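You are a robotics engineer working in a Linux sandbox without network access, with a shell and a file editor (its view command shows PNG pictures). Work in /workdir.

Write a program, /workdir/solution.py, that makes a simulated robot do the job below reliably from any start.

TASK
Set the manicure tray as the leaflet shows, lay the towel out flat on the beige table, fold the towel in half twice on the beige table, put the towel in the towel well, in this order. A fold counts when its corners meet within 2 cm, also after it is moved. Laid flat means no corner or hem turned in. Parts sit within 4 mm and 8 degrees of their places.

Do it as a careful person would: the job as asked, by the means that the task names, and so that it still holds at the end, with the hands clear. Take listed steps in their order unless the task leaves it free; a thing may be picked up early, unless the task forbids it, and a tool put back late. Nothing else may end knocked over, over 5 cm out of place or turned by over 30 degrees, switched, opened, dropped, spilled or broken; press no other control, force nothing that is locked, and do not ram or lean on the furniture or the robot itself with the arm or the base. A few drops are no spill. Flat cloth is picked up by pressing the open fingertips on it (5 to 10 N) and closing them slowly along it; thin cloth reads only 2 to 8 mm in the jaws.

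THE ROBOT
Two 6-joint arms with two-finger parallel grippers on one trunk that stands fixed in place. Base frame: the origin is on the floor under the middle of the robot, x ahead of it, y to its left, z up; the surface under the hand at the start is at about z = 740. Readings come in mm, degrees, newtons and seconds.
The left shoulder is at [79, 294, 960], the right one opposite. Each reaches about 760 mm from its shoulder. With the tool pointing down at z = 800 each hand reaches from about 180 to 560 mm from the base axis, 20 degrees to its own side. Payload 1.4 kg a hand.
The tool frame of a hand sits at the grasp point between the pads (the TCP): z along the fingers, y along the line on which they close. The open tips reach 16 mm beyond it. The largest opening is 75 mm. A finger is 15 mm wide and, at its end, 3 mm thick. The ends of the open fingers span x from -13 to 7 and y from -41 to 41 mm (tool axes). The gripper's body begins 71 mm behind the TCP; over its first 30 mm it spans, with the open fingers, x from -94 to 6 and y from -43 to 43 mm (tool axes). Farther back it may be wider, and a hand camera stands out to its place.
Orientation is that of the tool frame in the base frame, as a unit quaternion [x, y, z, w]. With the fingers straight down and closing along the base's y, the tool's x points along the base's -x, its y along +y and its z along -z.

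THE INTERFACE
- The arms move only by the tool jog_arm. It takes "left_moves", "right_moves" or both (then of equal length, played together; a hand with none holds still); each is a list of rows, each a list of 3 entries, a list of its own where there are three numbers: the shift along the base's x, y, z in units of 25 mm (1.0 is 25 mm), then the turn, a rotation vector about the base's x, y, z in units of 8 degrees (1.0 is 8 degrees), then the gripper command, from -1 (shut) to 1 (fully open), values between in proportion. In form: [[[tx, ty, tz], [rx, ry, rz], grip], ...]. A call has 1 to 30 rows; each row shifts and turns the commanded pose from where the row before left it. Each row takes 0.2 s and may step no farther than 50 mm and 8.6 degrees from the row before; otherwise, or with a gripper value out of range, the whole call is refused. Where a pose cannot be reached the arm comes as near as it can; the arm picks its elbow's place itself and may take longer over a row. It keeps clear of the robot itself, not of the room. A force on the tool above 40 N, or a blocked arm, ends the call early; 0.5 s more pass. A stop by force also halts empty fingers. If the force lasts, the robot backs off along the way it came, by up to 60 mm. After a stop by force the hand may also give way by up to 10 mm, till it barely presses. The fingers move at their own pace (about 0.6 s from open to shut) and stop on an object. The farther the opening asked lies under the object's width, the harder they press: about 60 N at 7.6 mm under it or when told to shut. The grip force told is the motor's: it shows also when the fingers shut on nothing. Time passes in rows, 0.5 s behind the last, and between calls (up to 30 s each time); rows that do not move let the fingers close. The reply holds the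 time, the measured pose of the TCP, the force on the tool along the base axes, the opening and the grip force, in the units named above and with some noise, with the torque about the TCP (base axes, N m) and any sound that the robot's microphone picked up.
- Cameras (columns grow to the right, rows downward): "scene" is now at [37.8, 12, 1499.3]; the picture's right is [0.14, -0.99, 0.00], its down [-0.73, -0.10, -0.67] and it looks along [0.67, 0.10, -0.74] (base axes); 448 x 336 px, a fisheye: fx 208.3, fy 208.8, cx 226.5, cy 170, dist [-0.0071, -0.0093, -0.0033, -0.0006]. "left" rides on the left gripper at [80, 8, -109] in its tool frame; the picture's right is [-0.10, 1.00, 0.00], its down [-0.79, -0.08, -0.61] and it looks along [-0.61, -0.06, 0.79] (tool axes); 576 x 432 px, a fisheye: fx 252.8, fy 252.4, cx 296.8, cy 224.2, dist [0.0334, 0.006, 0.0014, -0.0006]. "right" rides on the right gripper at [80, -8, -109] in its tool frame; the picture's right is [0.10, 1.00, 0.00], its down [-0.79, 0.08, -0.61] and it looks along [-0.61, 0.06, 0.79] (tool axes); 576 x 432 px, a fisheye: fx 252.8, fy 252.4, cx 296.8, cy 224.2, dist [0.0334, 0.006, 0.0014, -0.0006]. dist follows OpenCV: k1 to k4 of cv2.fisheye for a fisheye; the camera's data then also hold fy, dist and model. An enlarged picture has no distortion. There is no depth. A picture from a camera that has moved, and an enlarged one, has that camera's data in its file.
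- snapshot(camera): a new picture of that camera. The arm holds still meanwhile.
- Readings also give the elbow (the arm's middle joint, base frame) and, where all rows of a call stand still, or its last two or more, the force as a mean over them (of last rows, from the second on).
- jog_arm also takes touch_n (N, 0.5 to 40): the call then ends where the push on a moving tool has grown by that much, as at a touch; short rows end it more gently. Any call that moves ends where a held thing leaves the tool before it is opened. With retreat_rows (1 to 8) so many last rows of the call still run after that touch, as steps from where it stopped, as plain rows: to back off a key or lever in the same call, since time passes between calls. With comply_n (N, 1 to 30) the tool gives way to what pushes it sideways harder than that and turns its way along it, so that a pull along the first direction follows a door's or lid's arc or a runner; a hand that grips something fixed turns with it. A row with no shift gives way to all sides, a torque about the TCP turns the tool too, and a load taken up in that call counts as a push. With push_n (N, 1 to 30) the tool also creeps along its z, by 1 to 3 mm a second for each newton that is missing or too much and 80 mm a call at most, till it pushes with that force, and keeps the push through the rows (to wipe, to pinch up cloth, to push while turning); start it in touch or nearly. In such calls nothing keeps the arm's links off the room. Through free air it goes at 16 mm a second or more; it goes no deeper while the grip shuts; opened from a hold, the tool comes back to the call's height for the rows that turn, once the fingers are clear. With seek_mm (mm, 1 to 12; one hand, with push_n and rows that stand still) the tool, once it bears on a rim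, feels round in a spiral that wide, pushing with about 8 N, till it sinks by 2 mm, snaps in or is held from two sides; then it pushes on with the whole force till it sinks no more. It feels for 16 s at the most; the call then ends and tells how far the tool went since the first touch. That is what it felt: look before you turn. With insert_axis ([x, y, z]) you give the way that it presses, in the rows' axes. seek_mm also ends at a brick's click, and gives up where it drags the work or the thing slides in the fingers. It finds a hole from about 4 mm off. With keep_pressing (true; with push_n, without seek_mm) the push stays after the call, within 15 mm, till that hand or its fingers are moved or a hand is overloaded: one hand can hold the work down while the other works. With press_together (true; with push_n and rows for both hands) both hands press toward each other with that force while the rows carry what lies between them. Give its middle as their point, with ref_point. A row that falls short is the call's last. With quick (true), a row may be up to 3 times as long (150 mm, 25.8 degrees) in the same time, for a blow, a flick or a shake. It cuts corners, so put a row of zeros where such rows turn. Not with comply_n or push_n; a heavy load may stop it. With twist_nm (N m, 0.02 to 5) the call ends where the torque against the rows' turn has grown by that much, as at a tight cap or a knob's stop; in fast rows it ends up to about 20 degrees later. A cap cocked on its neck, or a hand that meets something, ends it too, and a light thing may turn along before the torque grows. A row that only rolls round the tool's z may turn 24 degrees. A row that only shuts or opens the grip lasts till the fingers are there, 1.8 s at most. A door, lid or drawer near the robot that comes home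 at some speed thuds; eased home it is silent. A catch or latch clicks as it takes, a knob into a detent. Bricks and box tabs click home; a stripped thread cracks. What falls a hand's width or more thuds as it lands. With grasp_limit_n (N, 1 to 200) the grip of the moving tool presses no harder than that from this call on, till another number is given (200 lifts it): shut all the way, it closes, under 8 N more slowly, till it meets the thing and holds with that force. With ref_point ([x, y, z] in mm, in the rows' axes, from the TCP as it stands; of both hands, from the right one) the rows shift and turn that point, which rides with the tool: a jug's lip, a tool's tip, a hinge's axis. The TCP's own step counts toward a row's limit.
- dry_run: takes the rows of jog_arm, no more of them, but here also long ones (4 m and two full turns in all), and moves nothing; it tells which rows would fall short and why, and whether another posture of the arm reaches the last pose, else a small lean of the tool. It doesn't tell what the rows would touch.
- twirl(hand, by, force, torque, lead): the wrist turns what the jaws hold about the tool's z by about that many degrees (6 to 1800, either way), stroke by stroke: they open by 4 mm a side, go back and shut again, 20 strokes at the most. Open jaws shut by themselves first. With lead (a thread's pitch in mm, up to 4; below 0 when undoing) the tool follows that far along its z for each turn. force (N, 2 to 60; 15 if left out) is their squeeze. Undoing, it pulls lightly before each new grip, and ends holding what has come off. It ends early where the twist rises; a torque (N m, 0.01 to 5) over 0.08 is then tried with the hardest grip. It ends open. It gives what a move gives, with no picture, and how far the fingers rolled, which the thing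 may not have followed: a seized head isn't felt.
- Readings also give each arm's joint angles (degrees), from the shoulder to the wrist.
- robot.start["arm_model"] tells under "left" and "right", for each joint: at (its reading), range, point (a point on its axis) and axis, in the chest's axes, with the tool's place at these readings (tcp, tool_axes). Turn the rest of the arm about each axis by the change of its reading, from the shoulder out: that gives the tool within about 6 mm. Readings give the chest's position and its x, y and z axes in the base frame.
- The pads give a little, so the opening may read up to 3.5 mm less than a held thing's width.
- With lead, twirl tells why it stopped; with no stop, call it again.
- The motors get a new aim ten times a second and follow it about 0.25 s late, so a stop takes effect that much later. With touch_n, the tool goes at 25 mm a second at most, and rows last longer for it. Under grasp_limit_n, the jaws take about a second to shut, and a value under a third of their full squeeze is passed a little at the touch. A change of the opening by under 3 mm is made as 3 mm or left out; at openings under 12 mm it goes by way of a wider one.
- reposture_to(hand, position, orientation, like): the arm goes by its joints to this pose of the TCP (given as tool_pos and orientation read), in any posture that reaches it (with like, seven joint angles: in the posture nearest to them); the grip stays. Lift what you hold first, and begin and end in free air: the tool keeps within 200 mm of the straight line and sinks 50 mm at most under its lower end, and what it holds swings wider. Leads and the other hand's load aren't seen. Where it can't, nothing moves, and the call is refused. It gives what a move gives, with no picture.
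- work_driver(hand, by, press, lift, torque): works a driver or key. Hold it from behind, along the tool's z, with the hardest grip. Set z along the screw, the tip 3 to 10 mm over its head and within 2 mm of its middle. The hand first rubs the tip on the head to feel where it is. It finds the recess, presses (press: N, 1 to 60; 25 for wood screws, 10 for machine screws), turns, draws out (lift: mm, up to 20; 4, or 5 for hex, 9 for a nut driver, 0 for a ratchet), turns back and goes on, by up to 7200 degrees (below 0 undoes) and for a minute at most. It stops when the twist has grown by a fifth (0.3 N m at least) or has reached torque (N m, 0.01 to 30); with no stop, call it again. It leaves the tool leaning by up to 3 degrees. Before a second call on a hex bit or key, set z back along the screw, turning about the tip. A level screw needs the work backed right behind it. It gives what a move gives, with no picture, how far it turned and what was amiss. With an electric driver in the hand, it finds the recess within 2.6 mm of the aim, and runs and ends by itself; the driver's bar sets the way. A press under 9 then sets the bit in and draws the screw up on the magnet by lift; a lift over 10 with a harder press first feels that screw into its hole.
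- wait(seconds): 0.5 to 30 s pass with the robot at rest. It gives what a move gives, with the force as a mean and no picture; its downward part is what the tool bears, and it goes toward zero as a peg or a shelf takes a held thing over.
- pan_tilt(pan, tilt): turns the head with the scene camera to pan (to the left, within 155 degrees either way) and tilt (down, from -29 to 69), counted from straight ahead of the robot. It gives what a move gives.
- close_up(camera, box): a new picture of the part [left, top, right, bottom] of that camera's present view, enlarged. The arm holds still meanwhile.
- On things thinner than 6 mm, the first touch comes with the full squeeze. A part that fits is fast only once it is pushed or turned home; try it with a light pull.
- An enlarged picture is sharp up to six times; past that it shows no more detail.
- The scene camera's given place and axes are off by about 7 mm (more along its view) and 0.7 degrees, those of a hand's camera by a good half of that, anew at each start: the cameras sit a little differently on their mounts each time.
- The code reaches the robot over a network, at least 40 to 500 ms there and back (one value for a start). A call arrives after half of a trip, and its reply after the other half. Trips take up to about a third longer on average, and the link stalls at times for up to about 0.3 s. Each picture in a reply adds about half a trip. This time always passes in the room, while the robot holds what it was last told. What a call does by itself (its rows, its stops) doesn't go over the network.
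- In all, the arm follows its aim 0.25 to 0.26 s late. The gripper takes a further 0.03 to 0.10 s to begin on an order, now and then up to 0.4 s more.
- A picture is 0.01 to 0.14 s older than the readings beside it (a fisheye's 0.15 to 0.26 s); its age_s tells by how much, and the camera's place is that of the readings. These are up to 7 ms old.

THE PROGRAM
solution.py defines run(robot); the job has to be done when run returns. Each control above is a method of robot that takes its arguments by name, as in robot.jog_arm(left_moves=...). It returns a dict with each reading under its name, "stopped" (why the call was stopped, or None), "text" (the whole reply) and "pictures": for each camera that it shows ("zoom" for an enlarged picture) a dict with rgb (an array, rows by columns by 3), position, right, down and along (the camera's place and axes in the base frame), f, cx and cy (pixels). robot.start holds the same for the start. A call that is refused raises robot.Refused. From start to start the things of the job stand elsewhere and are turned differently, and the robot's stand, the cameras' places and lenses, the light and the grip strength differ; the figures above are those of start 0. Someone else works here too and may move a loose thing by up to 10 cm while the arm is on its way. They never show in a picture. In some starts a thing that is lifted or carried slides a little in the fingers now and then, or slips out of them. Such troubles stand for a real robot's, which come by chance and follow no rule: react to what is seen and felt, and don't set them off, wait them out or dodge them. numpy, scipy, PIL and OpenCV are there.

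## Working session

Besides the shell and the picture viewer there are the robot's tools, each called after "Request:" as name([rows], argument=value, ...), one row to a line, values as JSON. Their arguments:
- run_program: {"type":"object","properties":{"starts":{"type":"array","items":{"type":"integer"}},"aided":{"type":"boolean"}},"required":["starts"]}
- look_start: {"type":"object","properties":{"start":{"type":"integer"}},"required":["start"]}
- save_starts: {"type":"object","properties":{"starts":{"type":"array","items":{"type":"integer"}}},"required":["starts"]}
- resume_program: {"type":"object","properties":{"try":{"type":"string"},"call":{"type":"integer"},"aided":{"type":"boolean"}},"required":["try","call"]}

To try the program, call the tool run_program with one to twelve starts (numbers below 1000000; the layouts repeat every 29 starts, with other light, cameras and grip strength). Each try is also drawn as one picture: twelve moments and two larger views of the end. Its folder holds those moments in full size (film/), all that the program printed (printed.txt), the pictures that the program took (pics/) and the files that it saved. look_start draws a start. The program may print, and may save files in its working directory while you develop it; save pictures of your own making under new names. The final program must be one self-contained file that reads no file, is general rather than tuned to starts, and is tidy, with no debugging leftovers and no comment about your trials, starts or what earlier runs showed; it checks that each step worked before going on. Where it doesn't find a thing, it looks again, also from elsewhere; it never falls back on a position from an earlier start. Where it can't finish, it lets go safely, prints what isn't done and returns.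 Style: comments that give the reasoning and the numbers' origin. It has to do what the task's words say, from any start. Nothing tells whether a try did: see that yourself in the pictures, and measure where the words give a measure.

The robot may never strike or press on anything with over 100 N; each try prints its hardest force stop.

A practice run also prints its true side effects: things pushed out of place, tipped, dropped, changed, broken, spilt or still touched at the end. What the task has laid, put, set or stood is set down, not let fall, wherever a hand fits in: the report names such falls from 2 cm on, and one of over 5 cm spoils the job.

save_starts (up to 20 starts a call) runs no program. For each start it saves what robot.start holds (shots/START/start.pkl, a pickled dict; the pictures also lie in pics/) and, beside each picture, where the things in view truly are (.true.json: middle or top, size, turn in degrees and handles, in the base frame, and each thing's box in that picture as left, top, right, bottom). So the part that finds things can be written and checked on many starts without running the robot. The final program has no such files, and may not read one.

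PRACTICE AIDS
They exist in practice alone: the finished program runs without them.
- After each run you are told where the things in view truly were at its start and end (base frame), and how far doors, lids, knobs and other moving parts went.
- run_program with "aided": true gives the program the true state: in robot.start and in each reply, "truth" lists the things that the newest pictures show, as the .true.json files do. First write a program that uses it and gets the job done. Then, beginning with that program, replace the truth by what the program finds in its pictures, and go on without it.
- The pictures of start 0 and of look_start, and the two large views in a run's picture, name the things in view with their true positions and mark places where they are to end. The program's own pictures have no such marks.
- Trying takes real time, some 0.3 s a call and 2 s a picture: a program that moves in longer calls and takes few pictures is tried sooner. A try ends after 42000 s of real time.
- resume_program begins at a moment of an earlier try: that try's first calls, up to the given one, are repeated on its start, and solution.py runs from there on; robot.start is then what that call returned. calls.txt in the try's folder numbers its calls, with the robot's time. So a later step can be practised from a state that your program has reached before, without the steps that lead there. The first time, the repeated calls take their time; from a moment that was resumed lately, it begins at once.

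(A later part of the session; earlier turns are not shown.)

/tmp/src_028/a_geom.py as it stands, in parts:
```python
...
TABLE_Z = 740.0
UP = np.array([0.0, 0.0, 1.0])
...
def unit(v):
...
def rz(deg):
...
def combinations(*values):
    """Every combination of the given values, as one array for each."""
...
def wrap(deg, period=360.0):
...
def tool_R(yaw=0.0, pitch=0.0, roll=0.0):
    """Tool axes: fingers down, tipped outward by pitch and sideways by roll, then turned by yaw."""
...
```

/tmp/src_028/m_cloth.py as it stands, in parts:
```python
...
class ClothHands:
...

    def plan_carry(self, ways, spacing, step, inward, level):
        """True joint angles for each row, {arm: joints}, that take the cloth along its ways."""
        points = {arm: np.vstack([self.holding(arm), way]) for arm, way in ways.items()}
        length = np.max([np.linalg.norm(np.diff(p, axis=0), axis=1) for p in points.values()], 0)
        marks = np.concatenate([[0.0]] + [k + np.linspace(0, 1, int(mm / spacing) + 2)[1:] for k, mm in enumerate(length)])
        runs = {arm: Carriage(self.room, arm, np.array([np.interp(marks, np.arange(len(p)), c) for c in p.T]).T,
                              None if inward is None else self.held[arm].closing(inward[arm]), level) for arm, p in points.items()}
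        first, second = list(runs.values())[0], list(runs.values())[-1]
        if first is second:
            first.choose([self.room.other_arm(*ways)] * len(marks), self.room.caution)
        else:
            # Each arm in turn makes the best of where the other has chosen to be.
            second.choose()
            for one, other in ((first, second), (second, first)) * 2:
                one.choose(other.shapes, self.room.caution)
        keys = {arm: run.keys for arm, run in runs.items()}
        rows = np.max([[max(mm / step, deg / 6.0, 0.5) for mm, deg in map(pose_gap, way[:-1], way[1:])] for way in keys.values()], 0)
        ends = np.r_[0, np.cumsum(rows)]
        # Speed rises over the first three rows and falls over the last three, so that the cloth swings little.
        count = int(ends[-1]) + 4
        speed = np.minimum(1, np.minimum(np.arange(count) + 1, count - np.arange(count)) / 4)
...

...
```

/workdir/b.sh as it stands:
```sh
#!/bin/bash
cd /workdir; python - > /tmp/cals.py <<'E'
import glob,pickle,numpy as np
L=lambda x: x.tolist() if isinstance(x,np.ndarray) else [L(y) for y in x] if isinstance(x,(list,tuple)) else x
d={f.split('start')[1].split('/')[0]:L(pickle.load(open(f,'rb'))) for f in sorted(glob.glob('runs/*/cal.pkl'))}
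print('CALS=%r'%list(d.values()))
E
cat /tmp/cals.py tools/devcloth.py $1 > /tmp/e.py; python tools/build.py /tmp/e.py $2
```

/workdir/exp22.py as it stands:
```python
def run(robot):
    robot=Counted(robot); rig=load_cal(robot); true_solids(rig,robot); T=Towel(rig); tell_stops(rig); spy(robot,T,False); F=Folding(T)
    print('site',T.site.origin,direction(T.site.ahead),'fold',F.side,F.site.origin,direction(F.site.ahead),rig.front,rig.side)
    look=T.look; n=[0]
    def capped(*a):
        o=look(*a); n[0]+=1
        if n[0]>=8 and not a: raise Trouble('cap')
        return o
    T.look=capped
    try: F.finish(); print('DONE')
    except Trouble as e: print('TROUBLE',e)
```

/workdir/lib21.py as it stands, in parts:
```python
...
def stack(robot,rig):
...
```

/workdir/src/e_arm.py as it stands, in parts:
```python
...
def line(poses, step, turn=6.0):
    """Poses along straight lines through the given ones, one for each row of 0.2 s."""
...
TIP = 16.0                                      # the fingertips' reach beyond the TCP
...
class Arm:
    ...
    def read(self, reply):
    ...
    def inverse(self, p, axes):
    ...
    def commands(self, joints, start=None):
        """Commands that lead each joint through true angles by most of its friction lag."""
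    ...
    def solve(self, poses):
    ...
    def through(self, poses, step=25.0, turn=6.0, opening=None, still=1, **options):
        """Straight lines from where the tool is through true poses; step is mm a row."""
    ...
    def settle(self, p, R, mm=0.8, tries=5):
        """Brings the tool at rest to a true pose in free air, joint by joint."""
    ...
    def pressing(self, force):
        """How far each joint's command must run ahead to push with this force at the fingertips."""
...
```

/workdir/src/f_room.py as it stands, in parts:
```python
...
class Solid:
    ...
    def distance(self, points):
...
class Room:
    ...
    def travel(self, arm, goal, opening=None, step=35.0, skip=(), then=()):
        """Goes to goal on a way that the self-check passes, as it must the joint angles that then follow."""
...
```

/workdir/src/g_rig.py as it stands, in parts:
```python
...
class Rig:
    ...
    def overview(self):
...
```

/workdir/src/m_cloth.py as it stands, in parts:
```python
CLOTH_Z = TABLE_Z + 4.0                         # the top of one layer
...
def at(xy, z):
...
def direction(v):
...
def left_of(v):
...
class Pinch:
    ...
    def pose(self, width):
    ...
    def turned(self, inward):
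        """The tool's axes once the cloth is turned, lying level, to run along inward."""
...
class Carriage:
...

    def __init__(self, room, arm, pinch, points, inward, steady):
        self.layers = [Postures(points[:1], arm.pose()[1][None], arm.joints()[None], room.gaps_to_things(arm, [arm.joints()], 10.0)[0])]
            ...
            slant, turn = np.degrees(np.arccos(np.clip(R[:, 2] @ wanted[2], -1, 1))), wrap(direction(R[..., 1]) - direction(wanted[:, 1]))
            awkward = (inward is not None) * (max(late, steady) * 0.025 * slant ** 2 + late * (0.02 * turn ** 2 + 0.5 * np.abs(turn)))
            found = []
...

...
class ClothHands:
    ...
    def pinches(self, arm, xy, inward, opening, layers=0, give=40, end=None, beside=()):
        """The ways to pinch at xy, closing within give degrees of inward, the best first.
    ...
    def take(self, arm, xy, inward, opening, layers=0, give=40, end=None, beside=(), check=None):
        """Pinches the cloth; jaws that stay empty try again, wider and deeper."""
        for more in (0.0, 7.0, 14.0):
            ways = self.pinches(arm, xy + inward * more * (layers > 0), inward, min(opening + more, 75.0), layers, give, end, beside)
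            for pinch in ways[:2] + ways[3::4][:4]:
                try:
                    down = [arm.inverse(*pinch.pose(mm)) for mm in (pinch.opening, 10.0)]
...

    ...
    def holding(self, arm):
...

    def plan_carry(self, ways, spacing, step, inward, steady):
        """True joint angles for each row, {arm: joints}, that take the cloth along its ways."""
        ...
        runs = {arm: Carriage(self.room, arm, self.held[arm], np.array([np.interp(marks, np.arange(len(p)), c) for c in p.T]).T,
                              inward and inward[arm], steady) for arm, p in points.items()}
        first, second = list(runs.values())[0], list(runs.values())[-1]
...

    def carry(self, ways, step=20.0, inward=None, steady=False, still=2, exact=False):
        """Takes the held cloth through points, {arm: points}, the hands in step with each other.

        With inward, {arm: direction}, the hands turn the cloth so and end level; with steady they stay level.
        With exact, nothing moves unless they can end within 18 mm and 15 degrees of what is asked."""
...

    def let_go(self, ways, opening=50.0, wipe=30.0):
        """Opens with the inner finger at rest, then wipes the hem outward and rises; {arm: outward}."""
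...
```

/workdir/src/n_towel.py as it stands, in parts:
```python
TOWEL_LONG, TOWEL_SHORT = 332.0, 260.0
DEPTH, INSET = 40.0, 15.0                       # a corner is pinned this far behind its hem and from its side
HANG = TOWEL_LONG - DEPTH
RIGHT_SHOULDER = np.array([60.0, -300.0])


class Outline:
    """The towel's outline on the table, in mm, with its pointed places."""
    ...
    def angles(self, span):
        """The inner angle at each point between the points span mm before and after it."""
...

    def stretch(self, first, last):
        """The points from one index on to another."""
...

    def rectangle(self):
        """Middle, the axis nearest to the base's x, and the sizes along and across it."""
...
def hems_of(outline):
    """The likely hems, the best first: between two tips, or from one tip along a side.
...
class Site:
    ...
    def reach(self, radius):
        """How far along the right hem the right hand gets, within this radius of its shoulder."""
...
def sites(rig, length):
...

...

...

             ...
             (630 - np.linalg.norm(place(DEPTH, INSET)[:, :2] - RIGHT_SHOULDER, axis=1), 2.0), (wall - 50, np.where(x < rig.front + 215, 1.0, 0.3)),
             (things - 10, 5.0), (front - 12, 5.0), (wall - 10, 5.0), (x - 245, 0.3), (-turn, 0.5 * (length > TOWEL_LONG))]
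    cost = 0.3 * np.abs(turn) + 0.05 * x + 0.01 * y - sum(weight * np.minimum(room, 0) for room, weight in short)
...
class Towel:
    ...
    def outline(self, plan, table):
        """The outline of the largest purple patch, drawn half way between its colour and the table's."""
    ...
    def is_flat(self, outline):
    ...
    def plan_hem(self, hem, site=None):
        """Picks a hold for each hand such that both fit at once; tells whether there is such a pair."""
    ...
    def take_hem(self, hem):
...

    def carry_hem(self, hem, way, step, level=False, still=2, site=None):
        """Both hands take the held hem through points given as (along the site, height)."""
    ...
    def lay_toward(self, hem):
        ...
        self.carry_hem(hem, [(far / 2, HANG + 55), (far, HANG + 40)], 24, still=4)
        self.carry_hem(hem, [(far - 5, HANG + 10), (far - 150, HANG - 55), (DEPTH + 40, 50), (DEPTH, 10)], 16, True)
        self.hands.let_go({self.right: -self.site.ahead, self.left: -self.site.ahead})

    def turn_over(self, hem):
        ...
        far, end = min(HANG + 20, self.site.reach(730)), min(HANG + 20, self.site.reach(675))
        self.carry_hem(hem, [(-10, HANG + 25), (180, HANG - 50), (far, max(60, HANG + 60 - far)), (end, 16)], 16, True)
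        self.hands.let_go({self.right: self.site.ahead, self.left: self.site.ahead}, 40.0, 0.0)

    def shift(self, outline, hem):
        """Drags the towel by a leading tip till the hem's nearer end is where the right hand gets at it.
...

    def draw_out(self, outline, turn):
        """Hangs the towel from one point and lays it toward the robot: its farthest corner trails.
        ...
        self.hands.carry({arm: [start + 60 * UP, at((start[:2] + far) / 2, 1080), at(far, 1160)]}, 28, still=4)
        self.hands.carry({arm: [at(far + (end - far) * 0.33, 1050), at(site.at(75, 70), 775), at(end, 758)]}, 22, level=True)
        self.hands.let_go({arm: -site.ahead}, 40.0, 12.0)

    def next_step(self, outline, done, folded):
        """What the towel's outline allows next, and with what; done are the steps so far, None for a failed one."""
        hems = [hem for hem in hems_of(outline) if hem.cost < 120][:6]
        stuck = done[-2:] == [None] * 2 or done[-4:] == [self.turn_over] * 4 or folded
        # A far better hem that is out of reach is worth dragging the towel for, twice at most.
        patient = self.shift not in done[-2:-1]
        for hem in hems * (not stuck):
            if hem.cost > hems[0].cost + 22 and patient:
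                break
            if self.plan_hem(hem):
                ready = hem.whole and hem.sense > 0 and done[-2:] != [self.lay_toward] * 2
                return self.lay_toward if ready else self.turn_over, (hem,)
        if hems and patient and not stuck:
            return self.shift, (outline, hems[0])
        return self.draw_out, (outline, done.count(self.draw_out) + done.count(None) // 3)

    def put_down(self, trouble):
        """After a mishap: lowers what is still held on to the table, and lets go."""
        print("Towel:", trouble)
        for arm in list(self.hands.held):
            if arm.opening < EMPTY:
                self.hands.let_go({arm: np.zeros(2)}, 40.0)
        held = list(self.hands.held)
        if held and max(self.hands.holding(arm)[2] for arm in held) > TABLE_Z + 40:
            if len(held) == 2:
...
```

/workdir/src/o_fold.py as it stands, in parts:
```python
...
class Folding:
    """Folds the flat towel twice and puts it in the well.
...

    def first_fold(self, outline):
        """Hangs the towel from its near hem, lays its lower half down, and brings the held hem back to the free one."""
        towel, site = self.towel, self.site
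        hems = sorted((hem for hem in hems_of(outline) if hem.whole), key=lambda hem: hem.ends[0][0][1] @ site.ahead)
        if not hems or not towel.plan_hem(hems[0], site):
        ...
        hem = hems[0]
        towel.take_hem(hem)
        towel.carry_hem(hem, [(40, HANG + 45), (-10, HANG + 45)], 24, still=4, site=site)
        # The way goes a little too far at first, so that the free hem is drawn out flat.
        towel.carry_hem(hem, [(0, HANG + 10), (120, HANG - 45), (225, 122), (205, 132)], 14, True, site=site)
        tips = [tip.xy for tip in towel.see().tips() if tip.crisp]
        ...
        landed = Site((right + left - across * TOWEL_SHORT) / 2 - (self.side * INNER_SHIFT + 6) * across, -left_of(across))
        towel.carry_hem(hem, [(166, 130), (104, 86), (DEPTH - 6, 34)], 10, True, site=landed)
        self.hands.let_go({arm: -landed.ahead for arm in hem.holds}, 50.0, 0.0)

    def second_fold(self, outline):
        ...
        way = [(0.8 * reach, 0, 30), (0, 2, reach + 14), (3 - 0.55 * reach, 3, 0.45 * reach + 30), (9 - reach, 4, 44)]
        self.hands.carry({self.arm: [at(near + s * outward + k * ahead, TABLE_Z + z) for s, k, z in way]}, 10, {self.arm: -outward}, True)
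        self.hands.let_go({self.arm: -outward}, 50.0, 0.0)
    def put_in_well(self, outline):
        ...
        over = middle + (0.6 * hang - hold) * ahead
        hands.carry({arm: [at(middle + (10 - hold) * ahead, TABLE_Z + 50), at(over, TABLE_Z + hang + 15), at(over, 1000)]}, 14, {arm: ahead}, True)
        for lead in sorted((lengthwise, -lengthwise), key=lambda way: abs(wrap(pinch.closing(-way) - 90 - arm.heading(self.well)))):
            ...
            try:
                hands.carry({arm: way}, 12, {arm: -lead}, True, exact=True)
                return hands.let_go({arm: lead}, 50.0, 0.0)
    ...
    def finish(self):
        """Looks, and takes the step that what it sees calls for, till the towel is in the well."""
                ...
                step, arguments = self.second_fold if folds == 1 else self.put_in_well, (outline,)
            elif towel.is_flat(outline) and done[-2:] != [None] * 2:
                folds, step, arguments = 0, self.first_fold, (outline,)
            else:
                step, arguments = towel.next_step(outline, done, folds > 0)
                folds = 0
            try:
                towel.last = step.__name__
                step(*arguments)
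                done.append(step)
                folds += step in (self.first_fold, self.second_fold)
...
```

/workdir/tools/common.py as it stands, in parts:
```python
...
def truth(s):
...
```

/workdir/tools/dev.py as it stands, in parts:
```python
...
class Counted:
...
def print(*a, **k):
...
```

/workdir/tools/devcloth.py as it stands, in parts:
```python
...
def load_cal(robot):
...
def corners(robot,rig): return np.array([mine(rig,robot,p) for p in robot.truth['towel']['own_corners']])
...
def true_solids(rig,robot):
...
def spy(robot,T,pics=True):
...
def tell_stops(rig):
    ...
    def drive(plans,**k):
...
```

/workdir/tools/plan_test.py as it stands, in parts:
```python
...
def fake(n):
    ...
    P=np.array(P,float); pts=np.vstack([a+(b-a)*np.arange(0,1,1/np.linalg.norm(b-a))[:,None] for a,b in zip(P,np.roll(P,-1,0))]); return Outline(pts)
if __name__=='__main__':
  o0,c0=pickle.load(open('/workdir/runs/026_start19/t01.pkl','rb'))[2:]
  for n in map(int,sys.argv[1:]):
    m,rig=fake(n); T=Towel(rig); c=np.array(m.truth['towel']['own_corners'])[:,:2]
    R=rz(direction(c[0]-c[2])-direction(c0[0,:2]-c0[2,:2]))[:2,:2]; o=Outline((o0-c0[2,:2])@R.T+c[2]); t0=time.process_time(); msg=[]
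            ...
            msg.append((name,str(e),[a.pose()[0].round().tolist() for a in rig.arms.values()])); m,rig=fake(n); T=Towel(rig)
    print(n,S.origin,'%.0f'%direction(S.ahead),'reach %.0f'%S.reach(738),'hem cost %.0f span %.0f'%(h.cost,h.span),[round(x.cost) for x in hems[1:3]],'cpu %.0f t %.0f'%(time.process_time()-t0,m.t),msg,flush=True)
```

```bash
cd /workdir && cat > /tmp/ed.py <<'E'
def sub(f,a,b,n=1):
    s=open(f).read(); assert a in s,(f,a[:60]); open(f,'w').write(s.replace(a,b) if n==0 else s.replace(a,b,n))
def cut(f,a,b,new):
    s=open(f).read(); i=s.index(a); j=s.index(b,i) if b else len(s); open(f,'w').write(s[:i]+new+s[j:])
E
python - <<'E'
exec(open('/tmp/ed.py').read())
m='src/m_cloth.py'; n='src/n_towel.py'; o='src/o_fold.py'
sub(m,'inward, steady):','inward, level):',0)
sub(m,'inward[arm], steady)','inward[arm], level)')
sub(m,'steady=False','level=0'); sub(m,'step, inward, steady)','step, inward, level)')
sub(m,'the hands turn the cloth so and end level; with steady they stay level.','the hands turn the cloth so; with level 1 it ends level, with 2 it stays so.')
sub(m,'(inward is not None) * (max(late, steady) * 0.025 * slant ** 2 + late * (0.02 * turn ** 2 + 0.5 * np.abs(turn)))',
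 '(0, late, 1)[level] * 0.025 * slant ** 2 + (inward is not None) * late * (0.02 * turn ** 2 + 0.5 * (level > 0) * np.abs(turn))')
sub(m,'''        """Pinches the cloth; jaws that stay empty try again, wider and deeper."""
        for more in (0.0, 7.0, 14.0):
            ways = self.pinches(arm, xy + inward * more * (layers > 0), inward,''','''        """Pinches the cloth; jaws that stay empty try again, wider and deeper.

        A heap looks longer than it is by its height's shadow, so there they try nearer to the head."""
        for more in (0.0, 7.0, 14.0):
            ways = self.pinches(arm, xy + more * (inward if layers else -3 * unit(xy)), inward,''')
sub(n,'level=False','level=0')
sub(n,'''(DEPTH + 40, 50), (DEPTH, 10)], 16, True)
        self.hands.let_go({self.right: -self.site.ahead, self.left: -self.site.ahead})''','''(DEPTH + 55, 70), (DEPTH - 6, DROP)], 16, 1)
        self.hands.let_go({self.right: -self.site.ahead, self.left: -self.site.ahead})''')
sub(n,'(end, 16)], 16, True)','(end, 16)], 16, 1)')
sub(n,'22, level=True)','22)')
sub(n,'''HANG = TOWEL_LONG - DEPTH
''','''HANG = TOWEL_LONG - DEPTH
# Let go from this height, a pinched loop springs open; on the table it would stay as a wave or roll under.
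DROP = 34.0
''')
sub(o,'14, True, site=site)','14, 1, site=site)'); sub(o,'(DEPTH - 6, 34)], 10, True,','(DEPTH - 6, DROP)], 10, 1,')
sub(o,'{self.arm: -outward}, True)','{self.arm: -outward}, 2)'); sub(o,'{arm: ahead}, True)','{arm: ahead}, 2)',0); sub(o,'{arm: -lead}, True,','{arm: -lead}, 2,')
sub(o,', 50.0, 0.0)',')',0); sub(n,', 40.0, 0.0)',', 40.0)',0)
sub(m,'opening=50.0, wipe=30.0','opening=50.0, wipe=0.0')
sub(n,'(things - 10, 5.0)','(things - 10, 20.0)')
cut(n,'    def shift(self','    def draw_out','''    def pull(self, hold, way, turn):
        """The left hand drags the towel along the table by one hold, and turns with it."""
        arm, inward = self.left, rz(turn)[:2, :2] @ hold[1]
        self.hands.take(arm, *hold, check=self.still_there)
        start = self.hands.holding(arm)[:2]
        self.hands.carry({arm: [at(start + 15 * unit(way), TABLE_Z + 22), at(start + way, TABLE_Z + DROP)]}, 14, {arm: inward}, 1)
        self.hands.let_go({arm: -inward * (hold[3] > 0)})

    def crowding(self, points, room, front):
        """By how many mm these points (any number of sets) lack so much room to things, and to the table's front."""
        rig, raised = self.rig, np.concatenate([points, np.full_like(points[..., :1], CLOTH_Z)], -1)
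        things = np.min([solid.distance(raised) for solid in rig.room.solids.values()], 0)
        return np.maximum(np.maximum(room - things, rig.front + front - points[..., 0]), 0).max(-1)

    def out_of_reach(self, ends):
        """Roughly by how many mm two hands fail to get at these pairs of points."""
        ends = np.stack([ends, ends[..., ::-1, :]])
        right, left = ends[..., 0, :], ends[..., 1, :]
        lacks = [np.linalg.norm(right - RIGHT_SHOULDER, axis=-1) - 590, np.linalg.norm(left - LEFT_SHOULDER, axis=-1) - 560,
                 255 - np.linalg.norm(left - LEFT_SHOULDER, axis=-1), 285 - ends[..., 0].min(-1),
                 2 * (np.abs(wrap(direction(left - right) - 65)) - 45)]
        return (np.maximum(lacks, 0).sum(0) + 2.5 * self.crowding(ends, 60, 55)).min(0)

    def plan_shift(self, outline, hem):
        """The pull that brings the hem best within reach of both hands, or None.

        A heap is pulled by the hem itself, so that this stays in the open, and the hem's other end
        trails. A towel that is spread out slides as one sheet from any edge: then the point that
        trails is its centre of percussion."""
        ends = np.array([end[0][1] for end in hem.ends])
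        holds = [(hold[1:], other) for end, other in zip(hem.ends, ends[::-1]) for hold in end[:2]]
        if outline.area > 0.55 * TOWEL_LONG * TOWEL_SHORT:
            gyration = np.mean(np.sum((outline.points - outline.middle) ** 2, 1)) / 2
            holds = [hold for hold, _ in holds] + [outline.edge_hold(k) for k in np.nonzero(outline.angles(45) > 160)[0][::35]]
            holds = [(hold, outline.middle - r * gyration / (r @ r)) for hold in holds for r in [hold[0] - outline.middle]]
        askew, length = combinations(np.arange(-60, 61, 10.0), np.arange(30, 201, 15.0))
        best = self.out_of_reach(ends) + 0.5 * self.crowding(outline.points[::20], 15, 15) - 5, None
        for hold, trailing in holds:
            lever = hold[0] - trailing
            ways = length[:, None] * (rz(askew)[:, :2, :2] @ unit(lever))
            turns = askew - 2 * np.degrees(np.arctan(np.tan(np.radians(askew / 2)) * np.exp(-length / np.linalg.norm(lever))))
            moved = (hold[0] + ways)[:, None] + (np.vstack([ends, hold[0], outline.points[::20]]) - hold[0]) @ rz(-turns)[:, :2, :2]
            cost = (self.out_of_reach(moved[:, :2]) + self.crowding(moved[:, 2:3], 60, 45) + 0.5 * self.crowding(moved[:, 3:], 15, 15)
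                    + np.maximum(np.linalg.norm(moved[:, 2] - LEFT_SHOULDER, axis=1) - 600, 0) + 0.06 * length + 0.1 * np.abs(askew))
            k = cost.argmin()
            ways_in = cost[k] < best[0] and self.hands.pinches(self.left, *hold)
            if ways_in and cost[k] + 0.1 * ways_in[0].cost < best[0]:
                best = cost[k] + 0.1 * ways_in[0].cost, (hold, ways[k], turns[k])
        return best[1]

    def shift(self, *pull):
        self.pull(*pull)

    def smooth(self, outline):
        """Drags a towel that is nearly flat by one short hem: waves and rolled hems behind it run out.

        It goes away from the robot if it lies near, else back to the site."""
        middle, ahead, (length, _) = outline.rectangle()
        short = self.site.at(length / 2 + 20, TOWEL_SHORT / 2) - middle
        way = short if short @ ahead < -45 else ahead * np.clip(2 * (TOWEL_LONG - length) + 60, 70, 130)
        self.pull(outline.edge_hold(outline.nearest(middle + ahead * np.sign(way @ ahead) * length / 2)), way, 0.0)

''')
sub(n,'''    def stretch(self''','''    def nearest(self, xy):
        return np.linalg.norm(self.points - xy, axis=1).argmin()

    def edge_hold(self, k):
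        """A hold on a straight side, where one layer lies or two."""
        inward = left_of(unit(self.points[(k + 25) % len(self.points)] - self.points[k - 25]))
        return self.points[k] + DEPTH * inward, inward, DEPTH + 14, 1.5, 20

    def stretch(self''')
sub(n,'RIGHT_SHOULDER = np.array([60.0, -300.0])','LEFT_SHOULDER, RIGHT_SHOULDER = np.array([60.0, 300.0]), np.array([60.0, -300.0])')
cut(n,'    def next_step','    def put_down','''    def next_step(self, outline, done, folded):
        """What the towel's outline allows next, and with what; done are the steps so far, None for a failed one."""
        hems = [hem for hem in hems_of(outline) if hem.cost < 120][:6]
        stuck = done[-2:] == [None] * 2 or [step for step in done if step != self.shift][-4:] == [self.turn_over] * 4 or folded
        length, width = outline.rectangle()[2]
        if (outline.area > 0.8 * TOWEL_LONG * TOWEL_SHORT and length > width and not self.is_flat(outline)
                and (done[-1:] == [self.lay_toward] or done[-2:] == [self.lay_toward, self.smooth])):
            return self.smooth, (outline,)
        # A far better hem that is out of reach is worth dragging the towel for, three times at most.
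        pull = None if stuck or done[-3:] == [self.shift] * 3 else False
        for hem in hems * (not stuck):
            if hem.cost > hems[0].cost + 22 and pull is False:
                pull = self.plan_shift(outline, hems[0])
                if pull:
                    return self.shift, pull
            if self.plan_hem(hem):
                ready = hem.whole and hem.sense > 0 and done[-2:] != [self.lay_toward] * 2
                return self.lay_toward if ready else self.turn_over, (hem,)
        pull = hems and pull is False and self.plan_shift(outline, hems[0])
        if pull:
            return self.shift, pull
        return self.draw_out, (outline, done.count(self.draw_out) + done.count(None) // 3)

''')
sub(o,'''    def first_fold(self, outline):''','''    def first_fold(self, hem):''')
cut(o,'        hems = sorted((hem for','        towel.take_hem(hem)','')
sub(o,'''            elif towel.is_flat(outline) and done[-2:] != [None] * 2:
                folds, step, arguments = 0, self.first_fold, (outline,)
            else:
                step, arguments = towel.next_step(outline, done, folds > 0)
                folds = 0
''','''            else:
                step, arguments = towel.next_step(outline, done, folds > 0)
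                folds = 0
                if step == towel.lay_toward and towel.is_flat(outline) and towel.plan_hem(*arguments, self.site):
                    step = self.first_fold
''')
E
cat > /tmp/sites.py <<'E'
import sys; sys.argv=sys.argv[:1]
src=open('/workdir/tools/plan_test.py').read(); exec(src[:src.index("if __name__")])
o0,c0=pickle.load(open('/workdir/runs/026_start19/t01.pkl','rb'))[2:]
for n in range(29):
    m,rig=fake(n); T=Towel(rig); c=np.array(m.truth['towel']['own_corners'])[:,:2]
    R=rz(direction(c[0]-c[2])-direction(c0[0,:2]-c0[2,:2]))[:2,:2]; o=Outline((o0-c0[2,:2])@R.T+c[2]); t0=time.process_time(); S=T.site
    st,a=T.next_step(o,[],False); h=hems_of(o)[0]; ends=np.array([e[0][1] for e in h.ends])
    print(n,S.origin,'%.0f'%direction(S.ahead),'reach %.0f'%S.reach(738),'wall %.0f'%(rig.side-S.at(0,263)[1]),st.__name__,ends.round().tolist(),'oor %.0f'%T.out_of_reach(ends),(a[0][0].round(),a[1].round(),round(a[2])) if st==T.shift else '','cpu %.1f'%(time.process_time()-t0),flush=True)
E
./b.sh exp22.py; python /tmp/sites.py
```

```text
0 [250. 168.] 0 reach 368 wall 94 turn_over [[299.0, 174.0], [431.0, 272.0]] oor 38  cpu 0.5
1 [250. 104.] 0 reach 418 wall 108 turn_over [[364.0, 150.0], [503.0, 239.0]] oor 0  cpu 0.4
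2 [250. 120.] 0 reach 406 wall 42 shift [[238.0, 168.0], [397.0, 211.0]] oor 57 (array([397., 211.]), array([49., 34.]), 6) cpu 0.2
3 [290. 120.] 0 reach 366 wall 92 turn_over [[376.0, 77.0], [484.0, 202.0]] oor 111  cpu 0.4
4 [250. 208.] -5 reach 361 wall 55 turn_over [[335.0, 162.0], [465.0, 265.0]] oor 106  cpu 0.6
5 [270. 128.] 0 reach 380 wall 34 turn_over [[358.0, 126.0], [505.0, 201.0]] oor 104  cpu 0.5
6 [240. 192.] 0 reach 356 wall 70 turn_over [[299.0, 144.0], [419.0, 257.0]] oor 90  cpu 0.3
7 [240. 232.] 0 reach 315 wall 30 shift [[417.0, 167.0], [536.0, 282.0]] oor 200 (array([518., 265.]), array([-40., 160.]), 40) cpu 0.4
8 [250.  64.] 0 reach 443 wall 98 turn_over [[355.0, 75.0], [507.0, 139.0]] oor 0  cpu 0.7
9 [280. 168.] 0 reach 338 wall 44 turn_over [[360.0, 152.0], [476.0, 269.0]] oor 109  cpu 0.2
10 [250.  88.] 0 reach 428 wall 74 turn_over [[369.0, 157.0], [513.0, 239.0]] oor 0  cpu 0.5
11 [240. 224.] -5 reach 355 wall 39 turn_over [[304.0, 207.0], [442.0, 297.0]] oor 51  cpu 0.3
12 [260. 168.] 0 reach 358 wall 44 turn_over [[336.0, 168.0], [460.0, 277.0]] oor 38  cpu 0.3
13 [300. 104.] 0 reach 368 wall 58 turn_over [[366.0, 177.0], [512.0, 255.0]] oor 0  cpu 0.4
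14 [250. 168.] 0 reach 368 wall 44 shift [[239.0, 166.0], [358.0, 281.0]] oor 140 (array([358., 281.]), array([54., 52.]), 0) cpu 0.3
15 [300. 144.] -5 reach 362 wall 69 turn_over [[358.0, 120.0], [470.0, 241.0]] oor 97  cpu 0.5
16 [250. 168.] 0 reach 368 wall 94 turn_over [[262.0, 295.0], [420.0, 343.0]] oor 86  cpu 0.2
17 [300. 176.] -10 reach 365 wall 90 turn_over [[343.0, 131.0], [468.0, 239.0]] oor 153  cpu 0.5
18 [250. 104.] 0 reach 418 wall 58 turn_over [[346.0, 98.0], [493.0, 174.0]] oor 55  cpu 0.6
19 [250. 136.] 0 reach 394 wall 126 turn_over [[345.0, 257.0], [486.0, 342.0]] oor 36  cpu 0.3
20 [250.  64.] 0 reach 443 wall 148 turn_over [[275.0, 261.0], [438.0, 288.0]] oor 43  cpu 0.3
21 [240. 256.] -5 reach 320 wall 7 turn_over [[348.0, 281.0], [500.0, 345.0]] oor 93  cpu 0.2
22 [250. 176.] 0 reach 361 wall 86 turn_over [[287.0, 290.0], [438.0, 358.0]] oor 42  cpu 0.3
23 [250.  48.] 0 reach 453 wall 114 turn_over [[365.0, 74.0], [478.0, 193.0]] oor 0  cpu 0.8
24 [250. 152.] 0 reach 381 wall 110 turn_over [[297.0, 259.0], [461.0, 277.0]] oor 45  cpu 0.4
25 [280. 160.] 0 reach 345 wall 52 turn_over [[402.0, 201.0], [540.0, 291.0]] oor 31  cpu 0.3
26 [250. 168.] 0 reach 368 wall 94 turn_over [[313.0, 140.0], [452.0, 229.0]] oor 24  cpu 0.4
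27 [290. 272.] 0 reach 217 wall 40 shift [[440.0, 212.0], [557.0, 329.0]] oor 248 (array([539., 311.]), array([-35., 130.]), 35) cpu 0.3
28 [250. 120.] 0 reach 406 wall 92 turn_over [[289.0, 77.0], [374.0, 219.0]] oor 54  cpu 1.0
```

```bash
cd /workdir && cat >> tools/devcloth.py <<'E'
def watch(robot,T):
    H=T.hands; let_go=H.let_go; carry=H.carry; last={}
    def carry2(ways,*a,**k):
        carry(ways,*a,**k)
        inward=a[1] if len(a)>1 else None
        for arm,w in ways.items():
            R=arm.pose()[1]; W=H.held[arm].turned(inward[arm]) if inward else R
            last[arm]='%s miss %s slant %.0f yaw %.0f'%(arm.hand[0],(H.holding(arm)-w[-1]).round().astype(int).tolist(),math.degrees(math.acos(min(1,R[2]@W[2]))),wrap(direction(R[:,1])-direction(W[:,1])))
    def let2(ways,*a,**k):
        if getattr(T,'last','') in ('first_fold','second_fold','put_in_well','lay_toward'):
            T.rig.overview(); print('  let',[last.get(x) for x in ways],[H.holding(x)[:2].round().astype(int).tolist() for x in ways],corners(robot,T.rig).round().astype(int).tolist())
        let_go(ways,*a,**k)
    H.carry=carry2; H.let_go=let2
def capped(T,N):
    look=T.look; n=[0]
    def f(*a):
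        o=look(*a); n[0]+=1
        if n[0]>=N and not a: raise SystemError('cap')
        return o
    T.look=f
def slide(T,xy,vec,force,top=7,opening=40):
    a=T.left; R=tool_R(wrap(direction(vec),180),0); p=at(xy,TABLE_Z+TIP+top)
    T.rig.room.travel(a,a.inverse(p+45*UP,R),opening); a.through([(p+12*UP,R)],step=12); a.settle(p+12*UP,R,mm=1.5,tries=2)
    way=a.commands(a.solve(line([a.pose(),(p,R)],4.0))); push=a.pressing([0,0,-force])
    drive({a:(way+[way[-1]+push*k for k in (.5,1,1)],[a.grip]*(len(way)+3))}); p0=a.pose()[0]; f0=a.force; aim=np.zeros(2); log=[]
    for _ in range(4):
        miss=vec-(a.pose()[0]-p0)[:2]
        if np.linalg.norm(miss)<1.5: break
        way=a.commands(a.solve(line([(p+at(aim,0),R),(p+at(aim+miss,0),R)],3.0)),a.inverse(p+at(aim,0),R)); aim=aim+miss
        drive({a:([q+push for q in way+way[-1:]*2],[a.grip]*(len(way)+2))}); log.append((a.pose()[0]-p0).round(1).tolist())
    here=a.pose()[0]; a.through([(here+10*UP,R),(here+45*UP,R)],step=5)
    print(' slide',xy,vec,force,'z %.1f'%(p0[2]-TABLE_Z-TIP),f0,log)
E
cat > exp22.py <<'E'
def run(robot):
    robot=Counted(robot); tx=tuple(int(v) for v in robot.truth['manicure tray']['centre'][:2]); rig=load_cal(robot); true_solids(rig,robot); T=Towel(rig); tell_stops(rig); spy(robot,T,False); F=Folding(T); watch(robot,T)
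    print('site',T.site.origin,direction(T.site.ahead),'fold',F.side,F.site.origin,direction(F.site.ahead),rig.front,rig.side)
    if tx==(430,-27):
        def second_fold(o):
            for vec,force in (((-10,0),2),((10,0),2),((0,10),2),((0,-10),4),((-10,0),4)):
                m,ah,(l,w)=o.rectangle(); slide(T,m+(35-l/2)*ah,np.array(vec,float),force); T.last='fold slid'; o=T.look()
            raise SystemError('end')
        F.second_fold=second_fold
    elif tx==(427,31):
        def put_in_well(o):
            for vec,force in (((0,10),2),((0,-10),2),((10,0),2),((0,10),4)):
                m,ah,(l,w)=o.rectangle(); slide(T,m+(40-l/2)*ah-(w/2-40)*left_of(ah),np.array(vec,float),force,14); T.last='fold slid'; o=T.look()
            raise SystemError('end')
        F.put_in_well=put_in_well
    else: capped(T,8)
    try: F.finish(); print('DONE')
    except (Trouble,SystemError) as e: print('TROUBLE',e)
E
./b.sh exp22.py; cat > lg.sh <<'E'
#!/bin/bash
# lg.sh [grep -v pattern] [starts]: short logs of the latest batch
cd /workdir; n=$(ls runs | tail -1 | cut -c1-3); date; X=${1:-'^ pinch'}; shift; for d in $(if [ $# = 0 ]; then ls -d runs/${n}_*; else for s in $@; do echo runs/${n}_start$s; done; fi); do echo "== $d"; grep -v '^DBG' $d/log.txt | sed -E 's/ \[\[.*\]\] open/ open/; s/ sides \[[^]]*\]//; s/, /,/g; s/ call [0-9]+//' | grep -Ev "$X" | cut -c1-${W:-200}; grep -A30 Traceback $d/printed.txt | tail -4; done
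E
chmod +x lg.sh
```

```text
(no output)
```

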